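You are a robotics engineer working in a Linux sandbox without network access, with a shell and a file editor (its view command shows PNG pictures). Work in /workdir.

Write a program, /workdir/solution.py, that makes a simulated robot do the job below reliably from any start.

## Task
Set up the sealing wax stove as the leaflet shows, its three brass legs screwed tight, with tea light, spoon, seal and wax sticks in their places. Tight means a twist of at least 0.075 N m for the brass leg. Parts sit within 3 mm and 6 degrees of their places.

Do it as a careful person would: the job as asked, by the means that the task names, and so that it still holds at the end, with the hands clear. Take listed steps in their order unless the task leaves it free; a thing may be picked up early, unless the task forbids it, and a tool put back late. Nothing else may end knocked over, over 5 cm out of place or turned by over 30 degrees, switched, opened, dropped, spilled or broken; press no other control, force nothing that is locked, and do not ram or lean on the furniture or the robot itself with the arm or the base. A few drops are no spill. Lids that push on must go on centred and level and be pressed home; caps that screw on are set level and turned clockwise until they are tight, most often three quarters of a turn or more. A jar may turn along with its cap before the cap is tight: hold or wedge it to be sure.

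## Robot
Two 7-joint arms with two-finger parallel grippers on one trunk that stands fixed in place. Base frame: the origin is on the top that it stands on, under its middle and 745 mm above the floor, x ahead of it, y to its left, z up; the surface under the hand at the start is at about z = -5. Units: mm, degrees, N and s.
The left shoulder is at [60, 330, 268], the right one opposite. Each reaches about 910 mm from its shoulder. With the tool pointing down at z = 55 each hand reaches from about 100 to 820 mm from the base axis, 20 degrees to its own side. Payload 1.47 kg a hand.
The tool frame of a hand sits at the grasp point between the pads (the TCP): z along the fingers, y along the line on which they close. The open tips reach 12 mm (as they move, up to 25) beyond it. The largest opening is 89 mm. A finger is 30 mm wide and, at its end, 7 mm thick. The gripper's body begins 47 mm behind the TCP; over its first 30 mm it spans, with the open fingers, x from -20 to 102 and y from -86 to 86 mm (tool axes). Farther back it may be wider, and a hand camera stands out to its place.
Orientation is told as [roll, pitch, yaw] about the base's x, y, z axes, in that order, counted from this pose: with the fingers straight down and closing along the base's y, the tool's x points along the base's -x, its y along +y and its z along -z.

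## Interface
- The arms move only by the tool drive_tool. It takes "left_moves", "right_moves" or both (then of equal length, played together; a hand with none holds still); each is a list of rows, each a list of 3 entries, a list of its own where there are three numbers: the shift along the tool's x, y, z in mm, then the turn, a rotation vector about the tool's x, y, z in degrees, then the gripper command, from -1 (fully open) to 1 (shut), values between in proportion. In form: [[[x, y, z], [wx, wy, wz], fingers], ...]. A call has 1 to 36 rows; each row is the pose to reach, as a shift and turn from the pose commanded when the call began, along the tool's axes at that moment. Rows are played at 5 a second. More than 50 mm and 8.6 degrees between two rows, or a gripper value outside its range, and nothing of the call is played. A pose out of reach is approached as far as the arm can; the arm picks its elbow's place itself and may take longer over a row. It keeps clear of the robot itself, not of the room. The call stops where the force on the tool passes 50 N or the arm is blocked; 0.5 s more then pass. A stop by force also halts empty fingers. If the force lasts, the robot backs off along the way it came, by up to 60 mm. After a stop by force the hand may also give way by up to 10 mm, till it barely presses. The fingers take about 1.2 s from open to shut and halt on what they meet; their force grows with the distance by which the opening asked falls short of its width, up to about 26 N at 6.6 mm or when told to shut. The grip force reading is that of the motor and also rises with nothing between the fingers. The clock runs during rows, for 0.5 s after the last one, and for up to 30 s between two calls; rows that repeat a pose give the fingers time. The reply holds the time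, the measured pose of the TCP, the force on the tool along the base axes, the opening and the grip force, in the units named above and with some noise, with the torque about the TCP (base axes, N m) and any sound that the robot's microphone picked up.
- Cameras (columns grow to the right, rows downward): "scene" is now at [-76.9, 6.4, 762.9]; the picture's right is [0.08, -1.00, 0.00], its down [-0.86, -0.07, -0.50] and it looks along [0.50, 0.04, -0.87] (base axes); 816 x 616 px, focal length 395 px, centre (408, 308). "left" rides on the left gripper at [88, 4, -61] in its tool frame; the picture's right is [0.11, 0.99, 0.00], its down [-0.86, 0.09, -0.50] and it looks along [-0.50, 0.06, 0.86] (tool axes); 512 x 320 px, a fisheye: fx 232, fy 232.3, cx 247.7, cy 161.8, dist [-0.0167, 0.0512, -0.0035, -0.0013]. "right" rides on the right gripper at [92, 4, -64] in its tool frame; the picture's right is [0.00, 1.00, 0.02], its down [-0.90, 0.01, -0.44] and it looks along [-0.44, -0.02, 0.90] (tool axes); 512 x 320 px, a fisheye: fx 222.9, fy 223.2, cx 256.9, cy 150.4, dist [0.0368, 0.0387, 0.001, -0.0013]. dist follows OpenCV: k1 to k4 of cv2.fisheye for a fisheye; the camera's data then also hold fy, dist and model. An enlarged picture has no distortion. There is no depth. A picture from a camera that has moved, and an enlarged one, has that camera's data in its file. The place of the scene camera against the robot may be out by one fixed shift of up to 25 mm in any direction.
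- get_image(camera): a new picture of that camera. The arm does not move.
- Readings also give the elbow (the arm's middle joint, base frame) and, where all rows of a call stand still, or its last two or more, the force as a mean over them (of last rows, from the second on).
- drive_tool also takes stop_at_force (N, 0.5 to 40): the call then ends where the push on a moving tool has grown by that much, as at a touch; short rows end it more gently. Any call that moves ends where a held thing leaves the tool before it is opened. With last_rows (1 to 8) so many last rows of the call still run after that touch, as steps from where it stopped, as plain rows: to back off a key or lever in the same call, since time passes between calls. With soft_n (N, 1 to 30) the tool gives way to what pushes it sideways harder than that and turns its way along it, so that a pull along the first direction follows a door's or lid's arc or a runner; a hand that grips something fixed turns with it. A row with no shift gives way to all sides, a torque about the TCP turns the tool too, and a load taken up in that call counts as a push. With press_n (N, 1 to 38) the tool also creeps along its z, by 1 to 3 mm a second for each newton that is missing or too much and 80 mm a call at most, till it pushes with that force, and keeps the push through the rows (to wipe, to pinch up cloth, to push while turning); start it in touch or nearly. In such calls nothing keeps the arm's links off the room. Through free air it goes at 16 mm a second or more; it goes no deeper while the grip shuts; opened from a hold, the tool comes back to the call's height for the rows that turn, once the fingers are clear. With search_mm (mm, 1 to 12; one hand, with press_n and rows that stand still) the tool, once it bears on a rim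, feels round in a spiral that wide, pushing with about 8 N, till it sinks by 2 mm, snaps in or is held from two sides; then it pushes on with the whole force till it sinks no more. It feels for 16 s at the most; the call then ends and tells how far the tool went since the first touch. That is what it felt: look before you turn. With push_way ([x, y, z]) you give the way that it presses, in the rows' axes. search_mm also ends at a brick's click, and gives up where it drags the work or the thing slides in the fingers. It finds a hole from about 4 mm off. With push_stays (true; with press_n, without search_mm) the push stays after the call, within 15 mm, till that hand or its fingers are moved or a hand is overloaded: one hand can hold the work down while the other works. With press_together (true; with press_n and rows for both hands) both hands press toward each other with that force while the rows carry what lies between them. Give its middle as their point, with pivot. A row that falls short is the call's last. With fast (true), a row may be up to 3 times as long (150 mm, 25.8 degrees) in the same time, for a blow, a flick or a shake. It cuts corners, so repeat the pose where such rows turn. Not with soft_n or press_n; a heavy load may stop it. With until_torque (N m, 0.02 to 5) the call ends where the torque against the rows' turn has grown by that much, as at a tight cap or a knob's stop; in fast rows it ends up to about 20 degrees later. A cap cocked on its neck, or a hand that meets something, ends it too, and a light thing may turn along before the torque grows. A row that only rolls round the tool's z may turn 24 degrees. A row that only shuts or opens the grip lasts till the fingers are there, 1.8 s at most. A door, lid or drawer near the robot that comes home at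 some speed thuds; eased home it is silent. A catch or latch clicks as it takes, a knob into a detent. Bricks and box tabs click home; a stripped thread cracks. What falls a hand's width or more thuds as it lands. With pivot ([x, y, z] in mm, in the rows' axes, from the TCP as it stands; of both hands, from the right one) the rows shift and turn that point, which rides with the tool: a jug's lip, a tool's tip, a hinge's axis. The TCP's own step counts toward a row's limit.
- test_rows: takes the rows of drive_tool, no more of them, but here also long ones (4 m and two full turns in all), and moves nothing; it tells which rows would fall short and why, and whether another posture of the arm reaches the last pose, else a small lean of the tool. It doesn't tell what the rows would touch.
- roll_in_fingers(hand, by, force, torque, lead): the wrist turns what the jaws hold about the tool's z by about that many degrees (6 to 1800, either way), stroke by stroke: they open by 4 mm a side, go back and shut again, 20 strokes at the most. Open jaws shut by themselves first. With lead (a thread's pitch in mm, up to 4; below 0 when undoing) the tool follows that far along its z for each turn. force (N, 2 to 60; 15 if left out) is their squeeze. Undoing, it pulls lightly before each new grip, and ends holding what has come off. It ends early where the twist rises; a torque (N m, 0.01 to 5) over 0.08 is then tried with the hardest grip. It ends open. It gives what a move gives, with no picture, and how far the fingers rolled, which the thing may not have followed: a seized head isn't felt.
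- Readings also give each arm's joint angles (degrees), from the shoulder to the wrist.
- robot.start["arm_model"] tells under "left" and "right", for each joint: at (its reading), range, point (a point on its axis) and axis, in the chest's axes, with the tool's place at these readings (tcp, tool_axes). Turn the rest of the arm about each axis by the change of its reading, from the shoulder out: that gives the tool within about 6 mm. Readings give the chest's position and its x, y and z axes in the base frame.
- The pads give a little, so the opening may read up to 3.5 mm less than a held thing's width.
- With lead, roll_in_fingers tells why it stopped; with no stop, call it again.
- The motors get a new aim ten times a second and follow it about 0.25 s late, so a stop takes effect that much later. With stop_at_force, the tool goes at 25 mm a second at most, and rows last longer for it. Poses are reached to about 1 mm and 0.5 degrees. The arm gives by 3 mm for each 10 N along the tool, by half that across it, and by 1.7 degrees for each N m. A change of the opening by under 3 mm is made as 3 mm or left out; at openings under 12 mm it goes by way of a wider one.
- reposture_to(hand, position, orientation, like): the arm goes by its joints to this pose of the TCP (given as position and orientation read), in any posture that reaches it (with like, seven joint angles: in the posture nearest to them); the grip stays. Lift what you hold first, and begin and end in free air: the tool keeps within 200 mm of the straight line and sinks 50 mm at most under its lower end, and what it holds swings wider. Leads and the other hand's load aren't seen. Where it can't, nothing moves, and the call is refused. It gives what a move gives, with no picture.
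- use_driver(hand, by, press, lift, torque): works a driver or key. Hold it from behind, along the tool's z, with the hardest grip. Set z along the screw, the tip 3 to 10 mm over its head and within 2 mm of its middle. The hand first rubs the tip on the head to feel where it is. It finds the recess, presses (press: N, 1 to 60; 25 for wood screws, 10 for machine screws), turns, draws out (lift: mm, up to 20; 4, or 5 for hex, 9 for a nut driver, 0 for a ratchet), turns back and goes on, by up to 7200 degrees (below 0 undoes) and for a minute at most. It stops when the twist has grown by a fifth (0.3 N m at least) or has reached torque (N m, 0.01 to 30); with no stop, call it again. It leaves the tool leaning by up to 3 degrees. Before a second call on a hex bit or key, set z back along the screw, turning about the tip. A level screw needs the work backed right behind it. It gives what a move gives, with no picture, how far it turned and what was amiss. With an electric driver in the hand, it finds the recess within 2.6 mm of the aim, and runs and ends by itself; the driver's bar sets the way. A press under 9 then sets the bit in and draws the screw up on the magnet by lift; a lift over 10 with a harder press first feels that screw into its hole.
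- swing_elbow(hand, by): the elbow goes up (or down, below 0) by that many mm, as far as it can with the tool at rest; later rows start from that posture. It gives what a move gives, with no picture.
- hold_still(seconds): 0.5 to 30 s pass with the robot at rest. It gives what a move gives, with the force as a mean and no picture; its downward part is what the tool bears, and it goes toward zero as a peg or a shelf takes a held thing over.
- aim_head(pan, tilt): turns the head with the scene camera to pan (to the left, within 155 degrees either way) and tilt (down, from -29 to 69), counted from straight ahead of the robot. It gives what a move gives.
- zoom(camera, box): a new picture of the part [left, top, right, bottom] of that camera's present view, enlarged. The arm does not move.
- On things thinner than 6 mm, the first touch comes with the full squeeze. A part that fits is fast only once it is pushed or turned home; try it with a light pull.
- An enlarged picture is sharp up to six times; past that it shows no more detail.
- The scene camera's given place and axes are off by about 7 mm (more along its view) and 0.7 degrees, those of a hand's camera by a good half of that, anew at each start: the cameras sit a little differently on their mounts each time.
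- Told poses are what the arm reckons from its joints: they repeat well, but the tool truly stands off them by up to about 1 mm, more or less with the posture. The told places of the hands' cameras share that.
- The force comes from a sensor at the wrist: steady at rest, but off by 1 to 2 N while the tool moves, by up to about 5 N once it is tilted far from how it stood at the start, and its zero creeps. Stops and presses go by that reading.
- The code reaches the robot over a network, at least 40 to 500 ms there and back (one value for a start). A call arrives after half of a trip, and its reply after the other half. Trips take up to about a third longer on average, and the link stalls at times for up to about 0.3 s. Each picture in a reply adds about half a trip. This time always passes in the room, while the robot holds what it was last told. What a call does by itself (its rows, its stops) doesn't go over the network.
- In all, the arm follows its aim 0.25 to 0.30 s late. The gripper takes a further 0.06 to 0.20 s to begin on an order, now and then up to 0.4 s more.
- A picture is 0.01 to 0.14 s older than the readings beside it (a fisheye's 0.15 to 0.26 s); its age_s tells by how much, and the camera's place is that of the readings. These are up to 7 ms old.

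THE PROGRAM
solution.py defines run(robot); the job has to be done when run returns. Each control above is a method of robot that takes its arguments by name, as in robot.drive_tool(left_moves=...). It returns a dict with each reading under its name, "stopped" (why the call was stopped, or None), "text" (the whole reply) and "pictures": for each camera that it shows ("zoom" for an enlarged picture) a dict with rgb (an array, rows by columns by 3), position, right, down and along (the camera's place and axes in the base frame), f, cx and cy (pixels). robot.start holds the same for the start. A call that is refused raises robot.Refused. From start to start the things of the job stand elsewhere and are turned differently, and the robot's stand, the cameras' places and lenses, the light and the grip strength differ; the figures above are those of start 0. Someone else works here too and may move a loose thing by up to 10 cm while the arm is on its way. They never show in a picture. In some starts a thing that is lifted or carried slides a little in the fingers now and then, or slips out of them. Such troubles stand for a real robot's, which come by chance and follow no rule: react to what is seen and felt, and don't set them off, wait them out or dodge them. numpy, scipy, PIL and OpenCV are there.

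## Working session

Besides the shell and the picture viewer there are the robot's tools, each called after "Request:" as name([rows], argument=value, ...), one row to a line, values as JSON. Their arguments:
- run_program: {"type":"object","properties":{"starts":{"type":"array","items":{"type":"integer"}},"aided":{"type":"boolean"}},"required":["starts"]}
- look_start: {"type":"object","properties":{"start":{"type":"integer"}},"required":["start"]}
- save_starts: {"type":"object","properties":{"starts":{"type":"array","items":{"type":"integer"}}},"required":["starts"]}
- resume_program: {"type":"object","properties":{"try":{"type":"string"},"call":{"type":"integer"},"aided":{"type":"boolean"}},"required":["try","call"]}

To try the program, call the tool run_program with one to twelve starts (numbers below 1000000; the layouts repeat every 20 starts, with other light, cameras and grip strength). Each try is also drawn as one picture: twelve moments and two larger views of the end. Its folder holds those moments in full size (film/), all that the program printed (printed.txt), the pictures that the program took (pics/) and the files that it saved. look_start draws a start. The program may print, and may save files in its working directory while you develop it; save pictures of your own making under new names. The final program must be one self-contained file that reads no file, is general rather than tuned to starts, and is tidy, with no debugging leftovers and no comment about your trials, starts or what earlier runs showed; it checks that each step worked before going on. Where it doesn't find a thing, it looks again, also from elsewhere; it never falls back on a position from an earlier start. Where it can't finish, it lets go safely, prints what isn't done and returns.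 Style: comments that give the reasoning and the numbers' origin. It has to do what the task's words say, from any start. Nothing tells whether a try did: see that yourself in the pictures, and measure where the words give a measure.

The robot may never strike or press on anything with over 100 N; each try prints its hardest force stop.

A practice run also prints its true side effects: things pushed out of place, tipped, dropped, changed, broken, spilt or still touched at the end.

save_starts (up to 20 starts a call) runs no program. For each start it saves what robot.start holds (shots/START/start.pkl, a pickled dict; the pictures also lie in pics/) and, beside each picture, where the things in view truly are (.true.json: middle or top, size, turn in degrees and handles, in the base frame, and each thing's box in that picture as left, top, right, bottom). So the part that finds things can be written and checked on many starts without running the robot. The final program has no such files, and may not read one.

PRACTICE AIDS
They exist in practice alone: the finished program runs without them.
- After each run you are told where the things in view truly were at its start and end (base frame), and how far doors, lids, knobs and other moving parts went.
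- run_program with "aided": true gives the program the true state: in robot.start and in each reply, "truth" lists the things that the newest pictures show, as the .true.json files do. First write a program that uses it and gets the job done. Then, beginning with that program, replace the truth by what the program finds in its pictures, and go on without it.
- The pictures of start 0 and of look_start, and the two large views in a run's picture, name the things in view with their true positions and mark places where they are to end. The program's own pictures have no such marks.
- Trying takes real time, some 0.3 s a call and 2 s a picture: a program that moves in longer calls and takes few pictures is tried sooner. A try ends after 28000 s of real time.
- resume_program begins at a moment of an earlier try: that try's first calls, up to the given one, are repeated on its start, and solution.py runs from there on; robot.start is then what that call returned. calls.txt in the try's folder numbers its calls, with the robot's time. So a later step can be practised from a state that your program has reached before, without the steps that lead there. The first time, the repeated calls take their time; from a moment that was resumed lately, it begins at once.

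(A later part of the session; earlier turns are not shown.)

```bash
cd /workdir && cat src/arm.py src/route.py src/body.py
```

```text
WIDE = 88.7
# The gripper's command against the opening that it gives.
OPENINGS, COMMANDS = [0, 7.9, 12.8, 22.0, 44.8, 66.8, WIDE], [1, 0.8, 0.7, 0.5, 0, -0.5, -1]


class Arm:
    """One arm: what it was last told, how much room it has, and moves that keep it clear of everything known."""

    def __init__(self, bench, hand):
        self.bench, self.hand = bench, hand
        self.chain = Chain(bench.robot.start, hand)
        self.aim = self.measured()
        self.asked = WIDE  # the opening last asked for
        self.held, self.grip = None, None  # the thing in the fingers and its pose in the tool frame
        self.camera = Camera(hand, bench.robot.start["pictures"][hand])
        self.bracket = inv(self.aim) @ camera_pose(self.camera.lens)  # the camera's told pose in the tool frame

    def read(self, name):
        return np.array(self.bench.readings[f"{self.hand}_{name}"], float)

    def measured(self):
        return pose(self.read("position"), axes_of(self.read("orientation")))

    @property
    def q(self):
        return self.read("joint angles")

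    @property
    def opening(self):
        return float(self.read("grip_width"))

    @property
    def other(self):
        return next(arm for arm in self.bench.arms if arm is not self)

    def spare_roll(self):
        """How many degrees the wrist can still roll clockwise, seen along the fingers."""
        return self.chain.high[6] - 8 - self.q[6] * np.sign(self.chain.axis[6] @ self.chain.tool[:3, 2])

    def shape(self):
        """The hand and its load as spheres in the tool frame."""
        load = [carried(self.grip, self.held.spheres())] if self.held else []
        return np.concatenate([hand_spheres(self.opening)] + load)

    def spheres(self, laden=True):
        shape = self.shape() if laden else hand_spheres(self.opening)
        return np.r_[arm_spheres(self.chain, self.q), carried(self.measured(), shape)]

    def spheres_aside(self):
        """Where the arm is while the other one works: at rest, unless it holds something."""
        if self.held:
            return self.spheres()
        return np.r_[arm_spheres(self.chain, REST), carried(self.chain.forward(REST), hand_spheres(WIDE))]

    def own_room(self, q, shape, other):
        """In postures q, the room from wrist and hand to the own shoulder, and from this arm to the other."""
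        links = np.concatenate([arm_spheres(self.chain, q), carried(self.chain.forward(q), shape[shape[:, 3] > 6])], 1)
        ends = np.cumsum([len(spheres) for spheres in LINK_SPHERES.values()])
        return np.minimum(sphere_gap(links[:, ends[3]:], links[:, :ends[1]]), sphere_gap(links[:, ends[0]:], other))

    def link_room(self, q, shape, solids, other):
        """The room that the links have to spare in postures q."""
        return np.minimum(gaps(arm_spheres(self.chain, q, 1), solids).min(1) - LINK_MARGIN,
                          self.own_room(q, shape, other) - OWN_MARGIN + self.bench.whim / 3)

    def follow(self, now, poses, shape, solids, other):
        """(least room, largest jump, end) from each of the postures now, as drive_tool takes it through the poses.

        drive_tool moves the joints as little as it can.
        """
        room, jump = self.link_room(now, shape, solids, other), np.zeros(len(now))
        for target in poses:
            options = self.chain.postures(target, 3.0, 5.0)
            if not len(options):
                return room - np.inf, jump, now
            before, now = now, nearest(now, options)
            jump = np.maximum(jump, np.linalg.norm(now - before, axis=1))
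            room = np.minimum(room, self.link_room(now, shape, solids, other))
        return room, jump, now

    def posture_for(self, way, shape, solids):
        """(cost, q): the best posture at a way's first pose from which the arm can run through the others, or None."""
        start = self.chain.postures(way[0], 10.0, 8.0)
        start = start[(np.abs(start[:, [1, 2, 4, 5]]) < [65, 100, 130, 130]).all(1)]  # no contortions
        if not self.bench.whim:
            # Hard to get into: a backward shoulder or wrist, and a twisted wrist on a fully folded elbow.
            start = start[(start[:, 0] > -80) & (start[:, 5] > 8) & ((start[:, 3] < 161) | (np.abs(start[:, 4]) < 35))]
        if not len(start):
            return None
        room, jump, end = self.follow(start, way[1:], shape, solids, self.other.spheres_aside())
        # Elbow up and neither straight nor folded, wrist untwisted and not straight (singular), and room to spare.
        cost = (np.abs(start[:, 2]) + 0.4 * np.abs(start[:, 4]) + 3 * np.clip(20 - end[:, 5], 0, 25)
                + 3 * np.maximum(0, 50 - end[:, 3]) + np.maximum(0, np.abs(start[:, 0] - 40) - 70)
                + 8 * np.maximum(0, start[:, 3] - 155) + 4 * np.maximum(0, 15 - room) + jump)
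        cost[(room < 0) | (jump > 60)] = np.inf
        return (cost.min(), start[cost.argmin()]) if np.isfinite(cost.min()) else None

    def travel(self, goal, way):
        """Go through free air to the first pose of a way, in the posture goal or another that serves the way."""
        for _ in range(5):
            route = Route(self, goal)
            if route.take(way[0]):
                strayed = np.abs(arm_spheres(self.chain, self.q, 2) - arm_spheres(self.chain, goal, 2)).max()
                room = self.follow(self.q[None], way[1:], route.shape, route.solids, route.other)[0]
                if strayed < LINK_MARGIN / 2 or room[0] > -LINK_MARGIN / 2:
                    return
            note("replan", self.q, goal)  # DEV
        raise Trouble(f"the {self.hand} arm does not keep to its way")

    def rest(self):
        """Make way for the other arm and for the scene camera."""
        goal = np.r_[REST[:6], np.clip(self.q[6], -150, 150)]
        if not self.held and np.abs(self.q - goal)[:6].max() > 8:
            self.travel(goal, [self.chain.forward(goal)])

    def move(self, name, target, **arguments):
        """One call that moves the arm to a target, or with None to wherever the call ends."""
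        reply = self.bench.call(name, **arguments)
        cut_short = target is None or reply["stopped"] or "out of reach" in reply["text"]
        self.aim = self.measured() if cut_short else target
        if self.held and self.opening < self.asked + 3:
            self.slipped()
        return reply

    def slipped(self):
        """The fingers have closed further than the held part lets them: it has fallen, or hangs by a thin end."""
        thing, tool = self.held, self.measured()
        self.bench.call("hold_still", seconds=2)
        if self.opening > 3 and self.read("gripper_force") > 10:
            slide = apply(self.grip, thing.points)[:, 2].min() - tip_reach(self.opening) + 7  # a leg's pin is 9 mm long
            self.grip, self.asked = shifted(self.grip, -slide * Z), 0
        else:
            self.held, thing.lost_at = None, apply(tool @ self.grip, thing.middle)
        raise Slip(f"the {thing.name} slipped")

    def wait(self, seconds):
        self.move("hold_still", self.aim, seconds=seconds)

    def drive(self, target=None, opening=None, step=15.0, turn=6.0, settle=1, **options):
        """Move straight to the target, by at most step mm and turn degrees a row, and stay for settle rows."""
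        target = self.aim if target is None else target
        self.asked = self.asked if opening is None else opening
        change = inv(self.aim) @ target
        shift, spin = change[:3, 3], rotvec(change[:3, :3])
        n = int(np.clip(np.ceil(max(np.linalg.norm(shift) / step, np.linalg.norm(spin) / turn)), 1, 36 - settle))
        parts = np.minimum(np.arange(1, n + settle + 1) / n, 1)
        return self.play([self.aim @ pose(shift * k, from_rotvec(spin * k)) for k in parts], **options)

    def approach(self, above, near):
        """From above down to near, or back again if something is in the way."""
        if self.touch(near, 8) or np.linalg.norm((self.measured() - near)[:3, 3]) > 3:
            self.drive(above)
            raise Trouble(f"the {self.hand} hand's way down is blocked")

    def withdraw(self, near, above):
        """Slowly out from between things, then on up, even if the load slips on the way."""
        try:
            self.drive(near, step=5)
        finally:
            self.drive(above)

    def settle_at(self, target):
        """Move to a target in free air. After a press the robot's own aim is not known; it shows in what is left."""
        for _ in range(2):
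            if self.touch(target, 4):
                raise Trouble(f"the {self.hand} hand met something")
            left = inv(target) @ self.measured()
            if np.linalg.norm(left[:3, 3]) < 1.2 and np.linalg.norm(rotvec(left[:3, :3])) < 0.8:
                break
            self.aim = self.measured()

    def touch(self, target, step=1.5):
        """Move gently toward the target; gives whether something stopped the hand on the way.

        The force reading wavers by a newton or two on the move, so a stop counts only if it comes twice in one place.
        """
        for _ in range(6):
            before = self.measured()
            if not self.drive(target, step=step, stop_at_force=5)["stopped"]:
                return False
            if np.linalg.norm((self.measured() - before)[:3, 3]) < 0.5:
                break
            step = min(step, 2)
        return True

    def play(self, poses, **options):
        """One drive_tool call with a row for each pose."""
        changes = inv(self.aim) @ np.array(poses)
        command = float(np.interp(self.asked, OPENINGS, COMMANDS))
        rows = [[t[:3, 3].tolist(), rotvec(t[:3, :3]).tolist(), command] for t in changes]
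        return self.move("drive_tool", None if "press_n" in options else poses[-1],
                         **{f"{self.hand}_moves": rows}, **options)


LINK_MARGIN = 14.0  # the links' spheres are good to about 10 mm, and the arm lands a few degrees off a posture asked
OWN_MARGIN = 28.0  # below this the robot, which keeps clear of itself, may refuse; after setbacks that is risked
TRAVEL_MARGIN = 22.0  # a part seen by the scene camera alone may be 12 mm off, and moves cut corners
REST = np.array([0.0, -25, 0, 125, 0, 80, 0])  # hand high and straight ahead of its shoulder, beside the board
STRIDE = np.array([35, 35, 35, 35, 45, 45, 120])  # the most that each joint turns in one call


class Route:
    """A way through free air for an arm and its load, from its present posture to a goal."""

    def __init__(self, arm, goal):
        self.arm, self.chain, self.ends = arm, arm.chain, np.array([arm.q, goal])
        self.shape, self.solids, self.other = arm.shape(), arm.bench.solids(), arm.other.spheres()
        self.level = arm.held and arm.held.spills and (self.chain.forward(self.ends) @ arm.grip)[:, 2, 2].min() > 0.9
        self.short = np.minimum(self.room(self.ends) - 0.5, 0)

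    def room(self, q):
        """For postures q, what is to spare round the links, round the hand, and in the lean of a load that spills."""
        tool = self.chain.forward(q)
        level = tool[:, 2, :3] @ self.arm.grip[:3, 2] if self.level else np.ones(len(q))
        return np.stack([self.arm.link_room(q, self.shape, self.solids, self.other),
                         gaps(carried(tool, self.shape), self.solids).min(1) - TRAVEL_MARGIN,
                         100 * (level - np.cos(np.radians(20)))], 1)

    def free(self, a, b):
        """Whether the straight run in joint space is clear. An end may itself be tight: near it, no tighter will do."""
        q = np.linspace(a, b, int(np.abs((b - a) * [1, 1, 1, 1, 0.6, 0.6, 0.3]).max() / 1.5) + 2)
        nearness = np.clip(1.2 - np.linalg.norm((q[:, None] - self.ends)[..., :6], axis=-1) / 25, 0, 1)
        return bool((self.room(q) >= (nearness[..., None] * self.short).min(1)).all())

    def low_ways(self):
        """Ways that keep a load low, as it may fall: the hand turns as in joint space while the load goes straight."""
        run = np.linspace(*self.ends, max(int(1.5 * np.abs(np.diff(self.ends, axis=0) / STRIDE).max()) + 2, 5))
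        tools = self.chain.forward(run)
        places = (tools @ self.arm.grip)[:, :3, 3]
        shifts = np.linspace(places[0], places[-1], len(run)) - places
        for lift, ahead in product((0, 35, 70, 110), (0, 70, 140)):
            options = [self.chain.postures(shifted(tool, shift + lift * Z + ahead * X), 3.0)
                       for tool, shift in zip(tools[1:-1], shifts[1:-1])]
            stops = [nearest(q[None], postures)[0] for q, postures in zip(run[1:-1], options) if len(postures)]
            yield [self.ends[0], *stops, self.ends[1]]

    def detour(self):
        """A way found by growing a random tree from each end, with its short cuts taken."""
        rng = self.arm.bench.rng
        low = np.maximum(np.minimum(self.ends.min(0), REST) - 35, self.chain.low + 8)
        high = np.minimum(np.maximum(self.ends.max(0), REST) + 35, self.chain.high - 8)
        trees = [[[end]] for end in self.ends]
        for i in range(400):
            q = rng.uniform(low, high)
            if i % 3 < 2:  # mostly postures with the hand high and pointing down
                q[1:6] = REST[1:6] + rng.uniform(-20, 25) * np.array([1, 0, -1, 0, 0])
                q[[3, 5]] += rng.uniform(-10, 15) * np.array([1, -1])
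            met = []
            for tree in trees:
                branch = min(tree, key=lambda b: np.linalg.norm((b[-1] - q)[:6]))
                if self.free(branch[-1], q):
                    tree.append(branch + [q])
                    met.append(tree[-1])
                elif self.free(branch[-1], 0.7 * branch[-1] + 0.3 * q):
                    tree.append(branch + [0.7 * branch[-1] + 0.3 * q])
            if len(met) == 2:
                way, kept = met[0] + met[1][-2::-1], [0]
                while kept[-1] < len(way) - 1:
                    at = kept[-1]
                    kept.append(next(j for j in range(len(way) - 1, at, -1) if j == at + 1 or self.free(way[at], way[j])))
                return [way[j] for j in kept]
        raise Trouble(f"no clear way for the {self.arm.hand} arm")

    def stops(self):
        """The postures on the way, both ends included, a stride apart at most."""
        for way in chain_of(self.low_ways() if self.arm.held else [], [list(self.ends)]):
            if all(map(self.free, way, way[1:])):
                break
        else:
            way = self.detour()
        return way[:1] + [q for a, b in zip(way, way[1:])
                          for q in np.linspace(a, b, int(np.abs((b - a) / STRIDE).max()) + 2)[1:]]

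    def reposture(self, q, target):
        """Go to the next stop by the joints, which keeps the elbow on the plan; gives whether that was done.

        In a tight or nearly singular posture reposture_to may pick a quite different one, so it is not asked there.
        """
        arm, run = self.arm, np.linspace(self.arm.q, q, 12)
        hand = hand_spheres(arm.opening)
        body = np.concatenate([arm_spheres(self.chain, run, 1), carried(self.chain.forward(run), hand)], 1)
        room = min(arm.own_room(run, hand, self.other).min(), gaps(body, MAST + FEET).min())
        if room < OWN_MARGIN + 10 or abs(q[1]) < 7 or abs(q[5]) < 10 or not self.free(arm.q, q):
            return False
        try:
            arm.move("reposture_to", target, hand=arm.hand, position=target[:3, 3].tolist(),
                     orientation=orientation_of(target[:3, :3]).tolist(), like=q.tolist())
        except Refusal:
            return False
        return True

    def glide(self, last, q, target):
        """Go to the next stop by drive_tool, if the elbow stays clear that way too; gives whether that was done."""
        track = [*self.chain.forward(np.linspace(last, q, min(int(np.abs(q - last).sum() / 6) + 3, 36)))[1:], target]
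        room = self.arm.follow(self.arm.q[None], track[::-5][::-1], self.shape, self.solids, self.other)[0]
        if room[0] < self.short[:, 0].min() - LINK_MARGIN / 2:
            return False
        self.arm.play(track)
        return True

    def take(self, end):
        """Go along the way to the tool pose end; gives False as soon as the arm cannot keep to it."""
        stops = self.stops()
        for last, q in zip(stops, stops[1:]):
            target = end if q is stops[-1] else self.chain.forward(q)
            strayed = np.abs((self.arm.q - last) / STRIDE)[3:6].max() > 1
            if strayed or not (self.reposture(q, target) or self.glide(last, q, target)):
                return False
            if self.arm.bench.readings["stopped"]:
                raise Trouble(f"the {self.arm.hand} arm was stopped on its way")
            if np.linalg.norm((self.arm.measured() - target)[:3, 3]) > 4:
                return False
        return True


def beads(a, b, radius, gap=None):
    """Spheres [x, y, z, radius] in a row from a to b."""
    a, b = np.array(a, float), np.array(b, float)
    n = int(np.ceil(np.linalg.norm(b - a) / (gap or radius))) + 1
    return as_spheres(np.linspace(a, b, n), radius)


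def as_spheres(points, radius=0.0):
    points = np.asarray(points, float)
    return np.concatenate([points, np.full_like(points[..., :1], radius)], -1)


# The right arm at zero as spheres round its shoulder, by link; the left arm is its mirror image. The joints' places
# are those of arm_model, the radii and the housings that bulge to one side were measured in the scene picture.
LINK_SPHERES = {
    0: np.r_[beads((0, 0, -215), (0, 0, 0), 50), beads((0, 40, 0), (0, 90, 0), 52)],
    1: np.r_[beads((0, 100, 40), (0, 95, 90), 44), beads((0, 60, 110), (0, 0, 125), 50), [[0, 0, 175, 48]]],
    2: beads((10, 0, 215), (52, 0, 293), 50),
    3: np.r_[beads((52, -40, 293), (52, -90, 293), 50), beads((30, -95, 320), (-25, -92, 385), 44),
             beads((-25, -45, 385), (-25, 0, 385), 48), [[-25, 0, 440, 44]]],
    4: np.r_[beads((-25, 0, 490), (-25, -5, 535), 42), beads((-25, -45, 560), (-25, -65, 635), 40)],
    5: np.r_[beads((-25, 0, 635), (-101, 0, 635), 44), [[-101, 0, 670, 42]]],
}


def tip_reach(opening):
    """How far the finger tips stand beyond the TCP: they swing on 55 mm links, 12 mm when open, 25 at most."""
    return np.sqrt(55.0**2 - (opening / 2 - 9) ** 2) - 29.9


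@lru_cache(200)
def hand_spheres(opening):
    """The gripper as spheres in the tool frame: finger plates with their ribs, knuckles, body and camera."""
    tip, half = tip_reach(opening), opening / 2
    side = [beads((-12.5, half + 3.5, z), (12.5, half + 3.5, z), 3.5, 6.3) for z in (tip - 3.5, tip - 9)]
    side += [beads((x, half + 3.5, tip - 15), (x, half + 3.5, tip - 38), 3.5, 6) for x in (-12.5, 12.5)]
    side += [beads((0, half + 7, tip - 14), (0, half + 7, tip - 36), 7)]
    side += [beads((x, half + 12, tip - 47), (x, half + 26, tip - 61), 11) for x in (-6, 6)]
    side += [[[0, 42 + 0.7 * half, -55 - 0.3 * half, 15], [0, 45 + 0.3 * half, -80, 14]]]
    side += [beads((x, 8, -60), (x, 36, -60), 14) for x in (-7, 7)] + [[[0, 26, -80, 29], [0, 18, -108, 36]]]
    side = np.concatenate(side + [beads((-42, 6, -90), (-42, 6, -110), 17)])  # the box on the gripper's back
    middle = [beads((0, 0, -135), (0, 0, -185), 41), [[0, -44, -157, 14], [0, 44, -157, 14]],
              [[96, 3, -75, 25]], beads((40, 0, -108), (80, 3, -85), 10, 16)]
    return np.concatenate([side, side * [1, -1, 1, 1]] + middle)


def carried(moves, spheres):
    """Spheres (n, 4) moved by each of the transforms (..., 4, 4)."""
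    centres = spheres[:, :3] @ np.swapaxes(moves[..., :3, :3], -1, -2) + moves[..., None, :3, 3]
    return np.concatenate([centres, np.broadcast_to(spheres[:, 3:], centres.shape[:-1] + (1,))], -1)


def arm_spheres(chain, q, first=0):
    moves = chain.links(q)
    mirror, shoulder = [1, chain.axis[0][2], 1, 1], np.r_[chain.point[0], 0]
    return np.concatenate([carried(moves[i], s * mirror + shoulder) for i, s in LINK_SPHERES.items() if i >= first], -2)
```

```bash
cd /workdir && cat src/bench.py
```

```text
BENCH_EDGE = list(product((-450, -150, 150, 450), [-380]))  # in the board's frame: the strip behind the robot's feet


class Bench:
    """The robot at its bench: what it knows of the things there, and how it looks for them."""

    def __init__(self, robot):
        self.robot, self.readings = robot, dict(robot.start)
        self.arms = [Arm(self, "left"), Arm(self, "right")]
        self.camera = Camera("scene", robot.start["pictures"]["scene"])
        self.things, self.fixed = [], []
        self.rng = np.random.default_rng(0)
        self.whim = 0.0  # chance added to the costs of all choices after a setback, so that they do not just repeat

    def call(self, name, **arguments):
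        try:
            reply = getattr(self.robot, name)(**arguments)
        except self.robot.Refused as refusal:
            note("REFUSED", name, refusal)  # DEV
            raise Refusal(str(refusal)) from None
        self.readings.update(reply)
        trace(self, name, arguments, reply)  # DEV
        return reply

    def lay_out(self, frame, scale):
        self.base, self.board = Base("base", scale), Board("board", scale)
        self.base.pose = self.board.pose = frame
        self.move_base(np.eye(4))

    def move_base(self, by):
        """Take note that the base has moved, with the seats and all that sits in them."""
        self.base.pose = by @ self.base.pose
        board, base = self.board.solids(), self.base.solids()
        self.floors = [board[0], board[-1], base[0]]
        self.fixed = MAST + FEET + walls(pose(self.on_board((0, 20, -22)), self.board.pose[:3, :3])) + board + base
        for thing in self.things:
            thing.seat = by @ thing.seat
            thing.pose = thing.seat if thing.done else thing.pose

    def on_board(self, points):
        """Points of the board's frame, at the kit's scale, in the robot's."""
        return apply(self.board.pose, np.multiply(points, self.board.scale))

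    def solids(self, but=None):
        """All that the hand must keep off. Until the parts are known, that is a layer as tall as the tallest."""
        if not self.things:
            return self.fixed + [Solid(self.base.pose, (-600, -400, -40), (600, 200, 60))]
        return self.fixed + [solid for thing in self.known(but) for solid in thing.solids()]

    def known(self, but=None):
        return [thing for thing in self.things if thing.pose is not None and thing is not but]

    def neighbours(self, thing, at):
        """The loose parts that a hand and its camera may meet at a part in a pose, the nearest first."""
        spheres = carried(at, thing.spheres())
        others = [(gaps(spheres, other.solids(), 200.0).min(), other) for other in self.known(thing) if not other.done]
        return [other for gap, other in sorted(others, key=first) if gap < 160]

    def ranked(self, options):
        """The options (cost, ...) from the cheapest on."""
        return sorted([(cost + self.whim * self.rng.random(), *more) for cost, *more in options], key=first)

    def cheapest(self, options, shape, solids):
        """(cost, q, arm, way, ...) for the best option (cost, arm, way, ...) that its arm has a posture for, or None."""
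        found = []
        for cost, arm, way, *more in self.ranked(options)[:150]:
            if len(found) > 7 or found and cost > min(map(first, found)) - 2:
                break
            posture = arm.posture_for(way, arm.shape() if shape is None else shape, solids)
            if posture:
                found.append((cost + 0.2 * posture[0], posture[1], arm, way, *more))
        return min(found, key=first, default=None)

    def look(self, arm, centre, radius):
        """An enlarged view of a ball, by an arm's camera or, with None, by the scene camera."""
        if arm:
            arm.wait(0.5)  # a picture is up to a quarter second older than the readings
        camera = arm.camera if arm else self.camera
        told = arm.measured() @ arm.bracket if arm else camera_pose(camera.lens)
        reply = self.call("zoom", camera=camera.name, box=camera.box(told, centre, radius))
        return View(reply["pictures"]["zoom"], camera, np.concatenate([each.spheres(False) for each in self.arms]))

    def rest(self):
        """Both arms out of the way; where one blocks the other's way, the other goes first."""
        left, right = self.arms
        try:
            right.rest()
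        except Trouble:
            left.rest()
            right.rest()
        left.rest()

    def hover(self, points, unlike=(), distance=205, arms=None, but=None, abeam=0 * Z):
        """Bring a hand's camera to where it sees the points, from another side than the views in unlike."""
        centre, solids, blinds = points.mean(0), self.solids(), self.solids(but)
        options = []
        for arm in arms or self.arms:
            shape, now, other = arm.shape(), arm.measured(), arm.other.spheres(False)[:None if arm.other.held else 0]
            away = unit((centre - arm.chain.point[0]) * [1, 1, 0])
            for yaw, farther, lean in product(range(0, 360, 30), (0, 60, 130), (0, -18, 18)):
                axes = rot(Z, yaw) @ DOWN @ rot(Y, lean - 38 * abeam.any())
                eye = centre - axes @ arm.bracket[:3, 2] * (distance + farther)
                tool = pose(eye - axes @ arm.bracket[:3, 3], axes)
                if gaps(carried(tool, shape), solids).min() < TRAVEL_MARGIN:
                    continue
                cost = (0.15 * farther + 0.6 * abs(lean) + 0.05 * (centre - arm.chain.point[0]) @ away
                        + 0.02 * np.linalg.norm((tool - now)[:3, 3]) + 2 * np.linalg.norm((tool - now)[:3, :3])
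                        - 200 * abs(unit(eye - centre) @ abeam)
                        + 80 * (1 - in_sight(eye, points, other, blinds).mean())
                        + sum(250 * max(0, unit(eye - centre) @ unit(view.eye - centre) - 0.75) for view in unlike))
                options.append((cost, arm, [tool]))
        choice = self.cheapest(options, None, solids)
        if not choice:
            raise Trouble("no hand can look there")
        _, q, arm, way = choice
        arm.other.rest()
        arm.travel(q, way)
        return arm

    def set_up(self):
        """Find the base, calibrate the three cameras on it, and find the parts."""
        self.things, view = [], View(self.camera.lens, self.camera)
        self.lay_out(spot_base(view, rough_base(view)), USUAL_SCALE)
        self.rest()
        scene = [self.look(None, self.on_board((0, 0, 0)), radius) for radius in (330, 150)]
        self.lay_out(spot_base(scene[0], rough_base(scene[0])), USUAL_SCALE)
        views = []
        for arm in self.arms:
            arm.camera.mount = np.eye(4)
            # Over both ends of the base, or a camera's twist could not be told from the base's.
            for x, distance in ((-70, 205), (70, 205), (0, 270), (0, 205)):
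                own = [view for view in views if view.camera is arm.camera]
                self.hover(self.on_board([(x, 0, 0)]), own, distance, [arm])
                views.append(self.look(arm, self.on_board((0, 0, 0)), 135))
        self.lay_out(*calibrate(views, scene, self.base.pose))
        note("calib", self.base.pose[:3, 3], self.base.scale)  # DEV
        self.things = unpack(self.base)
        self.survey()
        top = np.mean([self.feel_base(arm) for arm in self.arms])
        self.lay_out(*calibrate(views, scene, self.base.pose, top))
        note("calib", self.base.pose[:3, 3], self.base.scale)  # DEV
        self.things = unpack(self.base)
        self.survey()
        self.sweep()

    def turn_head(self, pan):
        self.call("aim_head", pan=pan, tilt=60)  # the board lies about 60 degrees down from the head
        self.camera = Camera("scene", self.call("get_image", camera="scene")["pictures"]["scene"])

    def feel_base(self, arm):
        """The height of the base's top, by a light touch of the finger tips on a bare corner of it."""
        opening, solids = 14.0, self.solids()
        shape, options = hand_spheres(opening), []
        for place, yaw in product(((-80, -34, 0), (-80, 34, 0), (5, -34, 0), (5, 34, 0)), (0, 180)):
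            tool = pose(self.on_board(place) + Z * tip_reach(opening), self.base.pose[:3, :3] @ rot(Z, yaw) @ DOWN)
            room = gaps(carried(shifted(tool, 12 * Z), shape), solids).min()
            options += [(40 - 3 * room, arm, [shifted(tool, 95 * Z), tool])] * int(room > 4)
        choice = self.cheapest(options, shape, solids)
        if not choice:
            raise Trouble("no room to touch the base")
        _, q, _, (above, tool) = choice
        arm.other.rest()
        arm.travel(q, [above, tool])
        arm.drive(opening=opening)
        arm.drive(shifted(tool, 13 * Z), step=10)
        if not arm.touch(shifted(tool, -12 * Z)):
            raise Trouble("the base is not where it was seen")
        top = arm.measured()[2, 3] - tip_reach(arm.opening)
        note("felt", arm.hand, top)  # DEV
        arm.drive(above)
        arm.drive(opening=WIDE)
        return top

    def lost(self):
        return [thing for thing in self.things if thing.pose is None and all(a.held is not thing for a in self.arms)]

    def taken(self, thing, view, at):
        """Whether what shows at this pose is some other, known part."""
        middle = view.project(apply(at, thing.middle)).tolist()
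        for other in self.known(thing):
            if {material for material, _ in other.pieces} & {thing.pieces[0][0]}:
                hull = cv2.convexHull(view.project(apply(other.pose, other.points)).astype(np.float32))
                if cv2.pointPolygonTest(hull, middle, False) > 0:
                    return True
        return False

    def pick_out(self, views):
        """Give each lost part its best pose in these views, the clearest sightings first."""
        kinds = {thing.name: thing for thing in self.lost()}.values()
        sightings = [(rating - kind.sure, kind.name, view, at) for kind in kinds for view in views
                     for rating, at in search(kind, view, self.floors, self.solids(), 3 if type(kind) is Leg else 1)]
        for margin, name, view, at in sorted(sightings, key=first, reverse=True):
            thing = next((thing for thing in self.lost() if thing.name == name), None)
            if thing and margin > 0.05 and not self.taken(thing, view, at):
                if all(np.linalg.norm(apply(at, thing.middle) - place) > 12 for place in thing.not_at):
                    thing.pose = at
                    judge(self, "found", thing, [view], at, margin + thing.sure)  # DEV

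    def survey(self):
        """Look for the lost parts with the scene camera: on and near the board, then over the rest of the bench."""
        self.rest()
        for places in (product((-310, 0, 310), (-170, 70)), [*product((-540, 520), (-170, 70)), *BENCH_EDGE]):
            if self.lost():
                self.pick_out([self.look(None, self.on_board((x, y, 0)), 155) for x, y in places])

    def sweep(self):
        """Look for parts that are still lost with the hands' cameras.

        The likeliest places come first: hidden from the scene camera, and near the board or where a part went missing.
        """
        points = self.on_board(list(product(range(-640, 561, 40), range(-420, 241, 40), [-15])))
        spheres = np.concatenate([arm.spheres() for arm in self.arms])
        hidden = ~in_sight(camera_pose(self.camera.lens)[:3, 3], points, spheres + [0, 0, 0, 15], self.solids())
        odds = np.exp(-np.maximum(self.floors[0].distance(points), 0) / 70)
        for place in [thing.lost_at for thing in self.lost() if thing.lost_at is not None]:
            odds += 3 * np.exp(-np.linalg.norm((points - place)[:, :2], axis=1) / 110)
        odds *= (0.15 + hidden) * (odds > 0.05)
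        close = np.linalg.norm(points[:, None] - points, axis=-1) < 100
        for _ in range(24):
            if not self.lost() or not odds.any():
                break
            best = ((close @ odds) * (odds > 0)).argmax()
            try:
                view = self.look(self.hover(points[close[best] & (odds > 0)], distance=290), points[best], 150)
                odds[view.sees(points, self.solids()) & view.inside(view.project(points), 70)] = 0
                self.pick_out([view])
            except Trouble:
                odds[close[best]] *= 0.3
            odds[best] = 0

    def seek_perched(self, thing):
        """Look from three sides where a part went missing, in case it has fallen onto the stove or another part."""
        centre, views = np.r_[thing.lost_at[:2], self.floors[0].top + 50], []
        for _ in range(3):
            views.append(self.look(self.hover(np.array([centre + 30 * Z]), views, 240), centre, 120))
        places = centre + np.mgrid[-112:113:4, -112:113:4, -56:57:4].reshape(3, -1).T
        rating, at = self.measure(thing, views, search_perched(thing, views, places, self.solids()))
        judge(self, "perched", thing, views, at, rating)  # DEV
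        if rating > 0.8 * thing.sure:
            thing.pose = at

    def check_base(self):
        """Follow the base, which only stands on the mat: screwing the legs walks it by a millimetre or two."""
        base, solids = self.base, self.solids()
        view = self.look(None, base.pose[:3, 3], 150)
        at = fit(base, [view], base.pose, (5, 5, 0.001, 0.001, 0.001, 2), solids, (6, 4, 2.5, 1.5, 1))
        if rating_of(base, [view], at, solids) < 0.3:  # hidden, or pushed a long way
            self.rest()
            view = self.look(None, base.pose[:3, 3], 230)
            solids = [solid for solid in solids if solid.distance(base.pose[:3, 3]) > 110]
            at = fit(base, [view], seek_base(base, view, base.pose, 30), (5, 5, 0.001, 0.001, 0.001, 2), solids)
        note("base", (at - self.board.pose)[:3, 3], rating_of(base, [view], at, solids))  # DEV
        if rating_of(base, [view], at, solids) > max(0.3, rating_of(base, [view], base.pose, solids)):
            self.move_base(at @ inv(base.pose))

    def check_others(self, but):
        """Notice from one scene picture whether any other loose part has left its place, and find it again."""
        view = self.look(None, self.on_board((0, -40, 0)), 330)
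        for thing in self.known(but):
            solids = self.solids(thing)
            if not thing.done and view.sees(carried(thing.pose, thing.spheres())[:, :3], solids).mean() > 0.8:
                if rating_of(thing, [view], thing.pose, solids, 3) < 0.6 * thing.sure:
                    note("gone", thing.name)  # DEV
                    thing.lost_at, thing.pose = thing.centre, None
                    self.survey()

    def measure(self, thing, views, found):
        """The best (rating, pose) that stands a closer check, of those found and those on a floor in these views."""
        solids = self.solids(thing)
        found = found + [triangulate(thing, order, at, self.floors, solids) for order in (views, views[::-1])
                         for _, at in search(thing, order[0], self.floors, solids, 1)]
        for rating, at in sorted(found, key=first, reverse=True):
            if rating_of(thing, views[1:], at, solids) > 0.7 * thing.sure and not self.taken(thing, views[1], at):
                at = thing.verified(views, at, solids)
                if at is not None:
                    return rating, at
        return 0, thing.seat

    def locate(self, thing):
        """Measure a part's pose, and its neighbours', from two close views."""
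        for _ in range(5):
            if thing.pose is None:
                self.survey()
                if thing.pose is None and thing.lost_at is not None:
                    self.seek_perched(thing)
                self.sweep()
            if thing.pose is None:
                thing.not_at = []
                raise Trouble(f"the {thing.name} is nowhere to be seen")
            points, views = carried(thing.pose, thing.spheres())[:, :3], []
            for _ in range(2):
                arm = self.hover(points, views, but=thing)
                views.append(self.look(arm, thing.centre, thing.radius + 45))
            unmoved = triangulate(thing, views, thing.pose, self.floors, self.solids(thing))
            rating, at = self.measure(thing, views, [unmoved])
            judge(self, "locate", thing, views, at, rating)  # DEV
            if rating < thing.sure:
                thing.not_at.append(thing.centre)
                thing.lost_at, thing.pose = thing.centre if thing.lost_at is None else thing.lost_at, None
                self.pick_out([self.look(arm, points.mean(0), 150)])
                continue
            moved, thing.pose = apart(thing, at, thing.pose)[0], at
            if moved > 35:  # it lies at the border of these views
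                continue
            for other in self.neighbours(thing, at):
                if np.linalg.norm(other.centre - thing.centre) < thing.radius + 40:  # within these views
                    rating, at = triangulate(other, views, other.pose, self.floors, self.solids(other))
                    if rating > other.sure and not self.taken(other, views[1], at):
                        other.pose = at
            thing.lost_at, thing.not_at = None, []
            return
        raise Trouble(f"the {thing.name} does not show clearly")


def unpack(base):
    """The parts in the leaflet's order, each with its seat on the base."""
    s = base.scale
    kit = [(Leg("brass leg", s), STOVE_PLACE + place) for place in LEG_PLACES] + [
        (TeaLight("tea light", s), STOVE_PLACE - 8 * Z),
        (Ring("stove ring", s), STOVE_PLACE + 45 * Z),  # on the legs' shoulders
        (Spoon("spoon", s), STOVE_PLACE + 44 * Z),  # its flange on the ring, its handle in the fork
        (Seal("seal", s), SEAL_PLACE - Seal.entry * Z),
        (Stick("red", s), STICK_PLACES[0] - Stick.entry * Z),
        (Stick("blue", s), STICK_PLACES[1] - Stick.entry * Z),
    ]
    for thing, place in kit:
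        thing.seat = base.pose @ pose(place * s)
    return [thing for thing, _ in kit]
```

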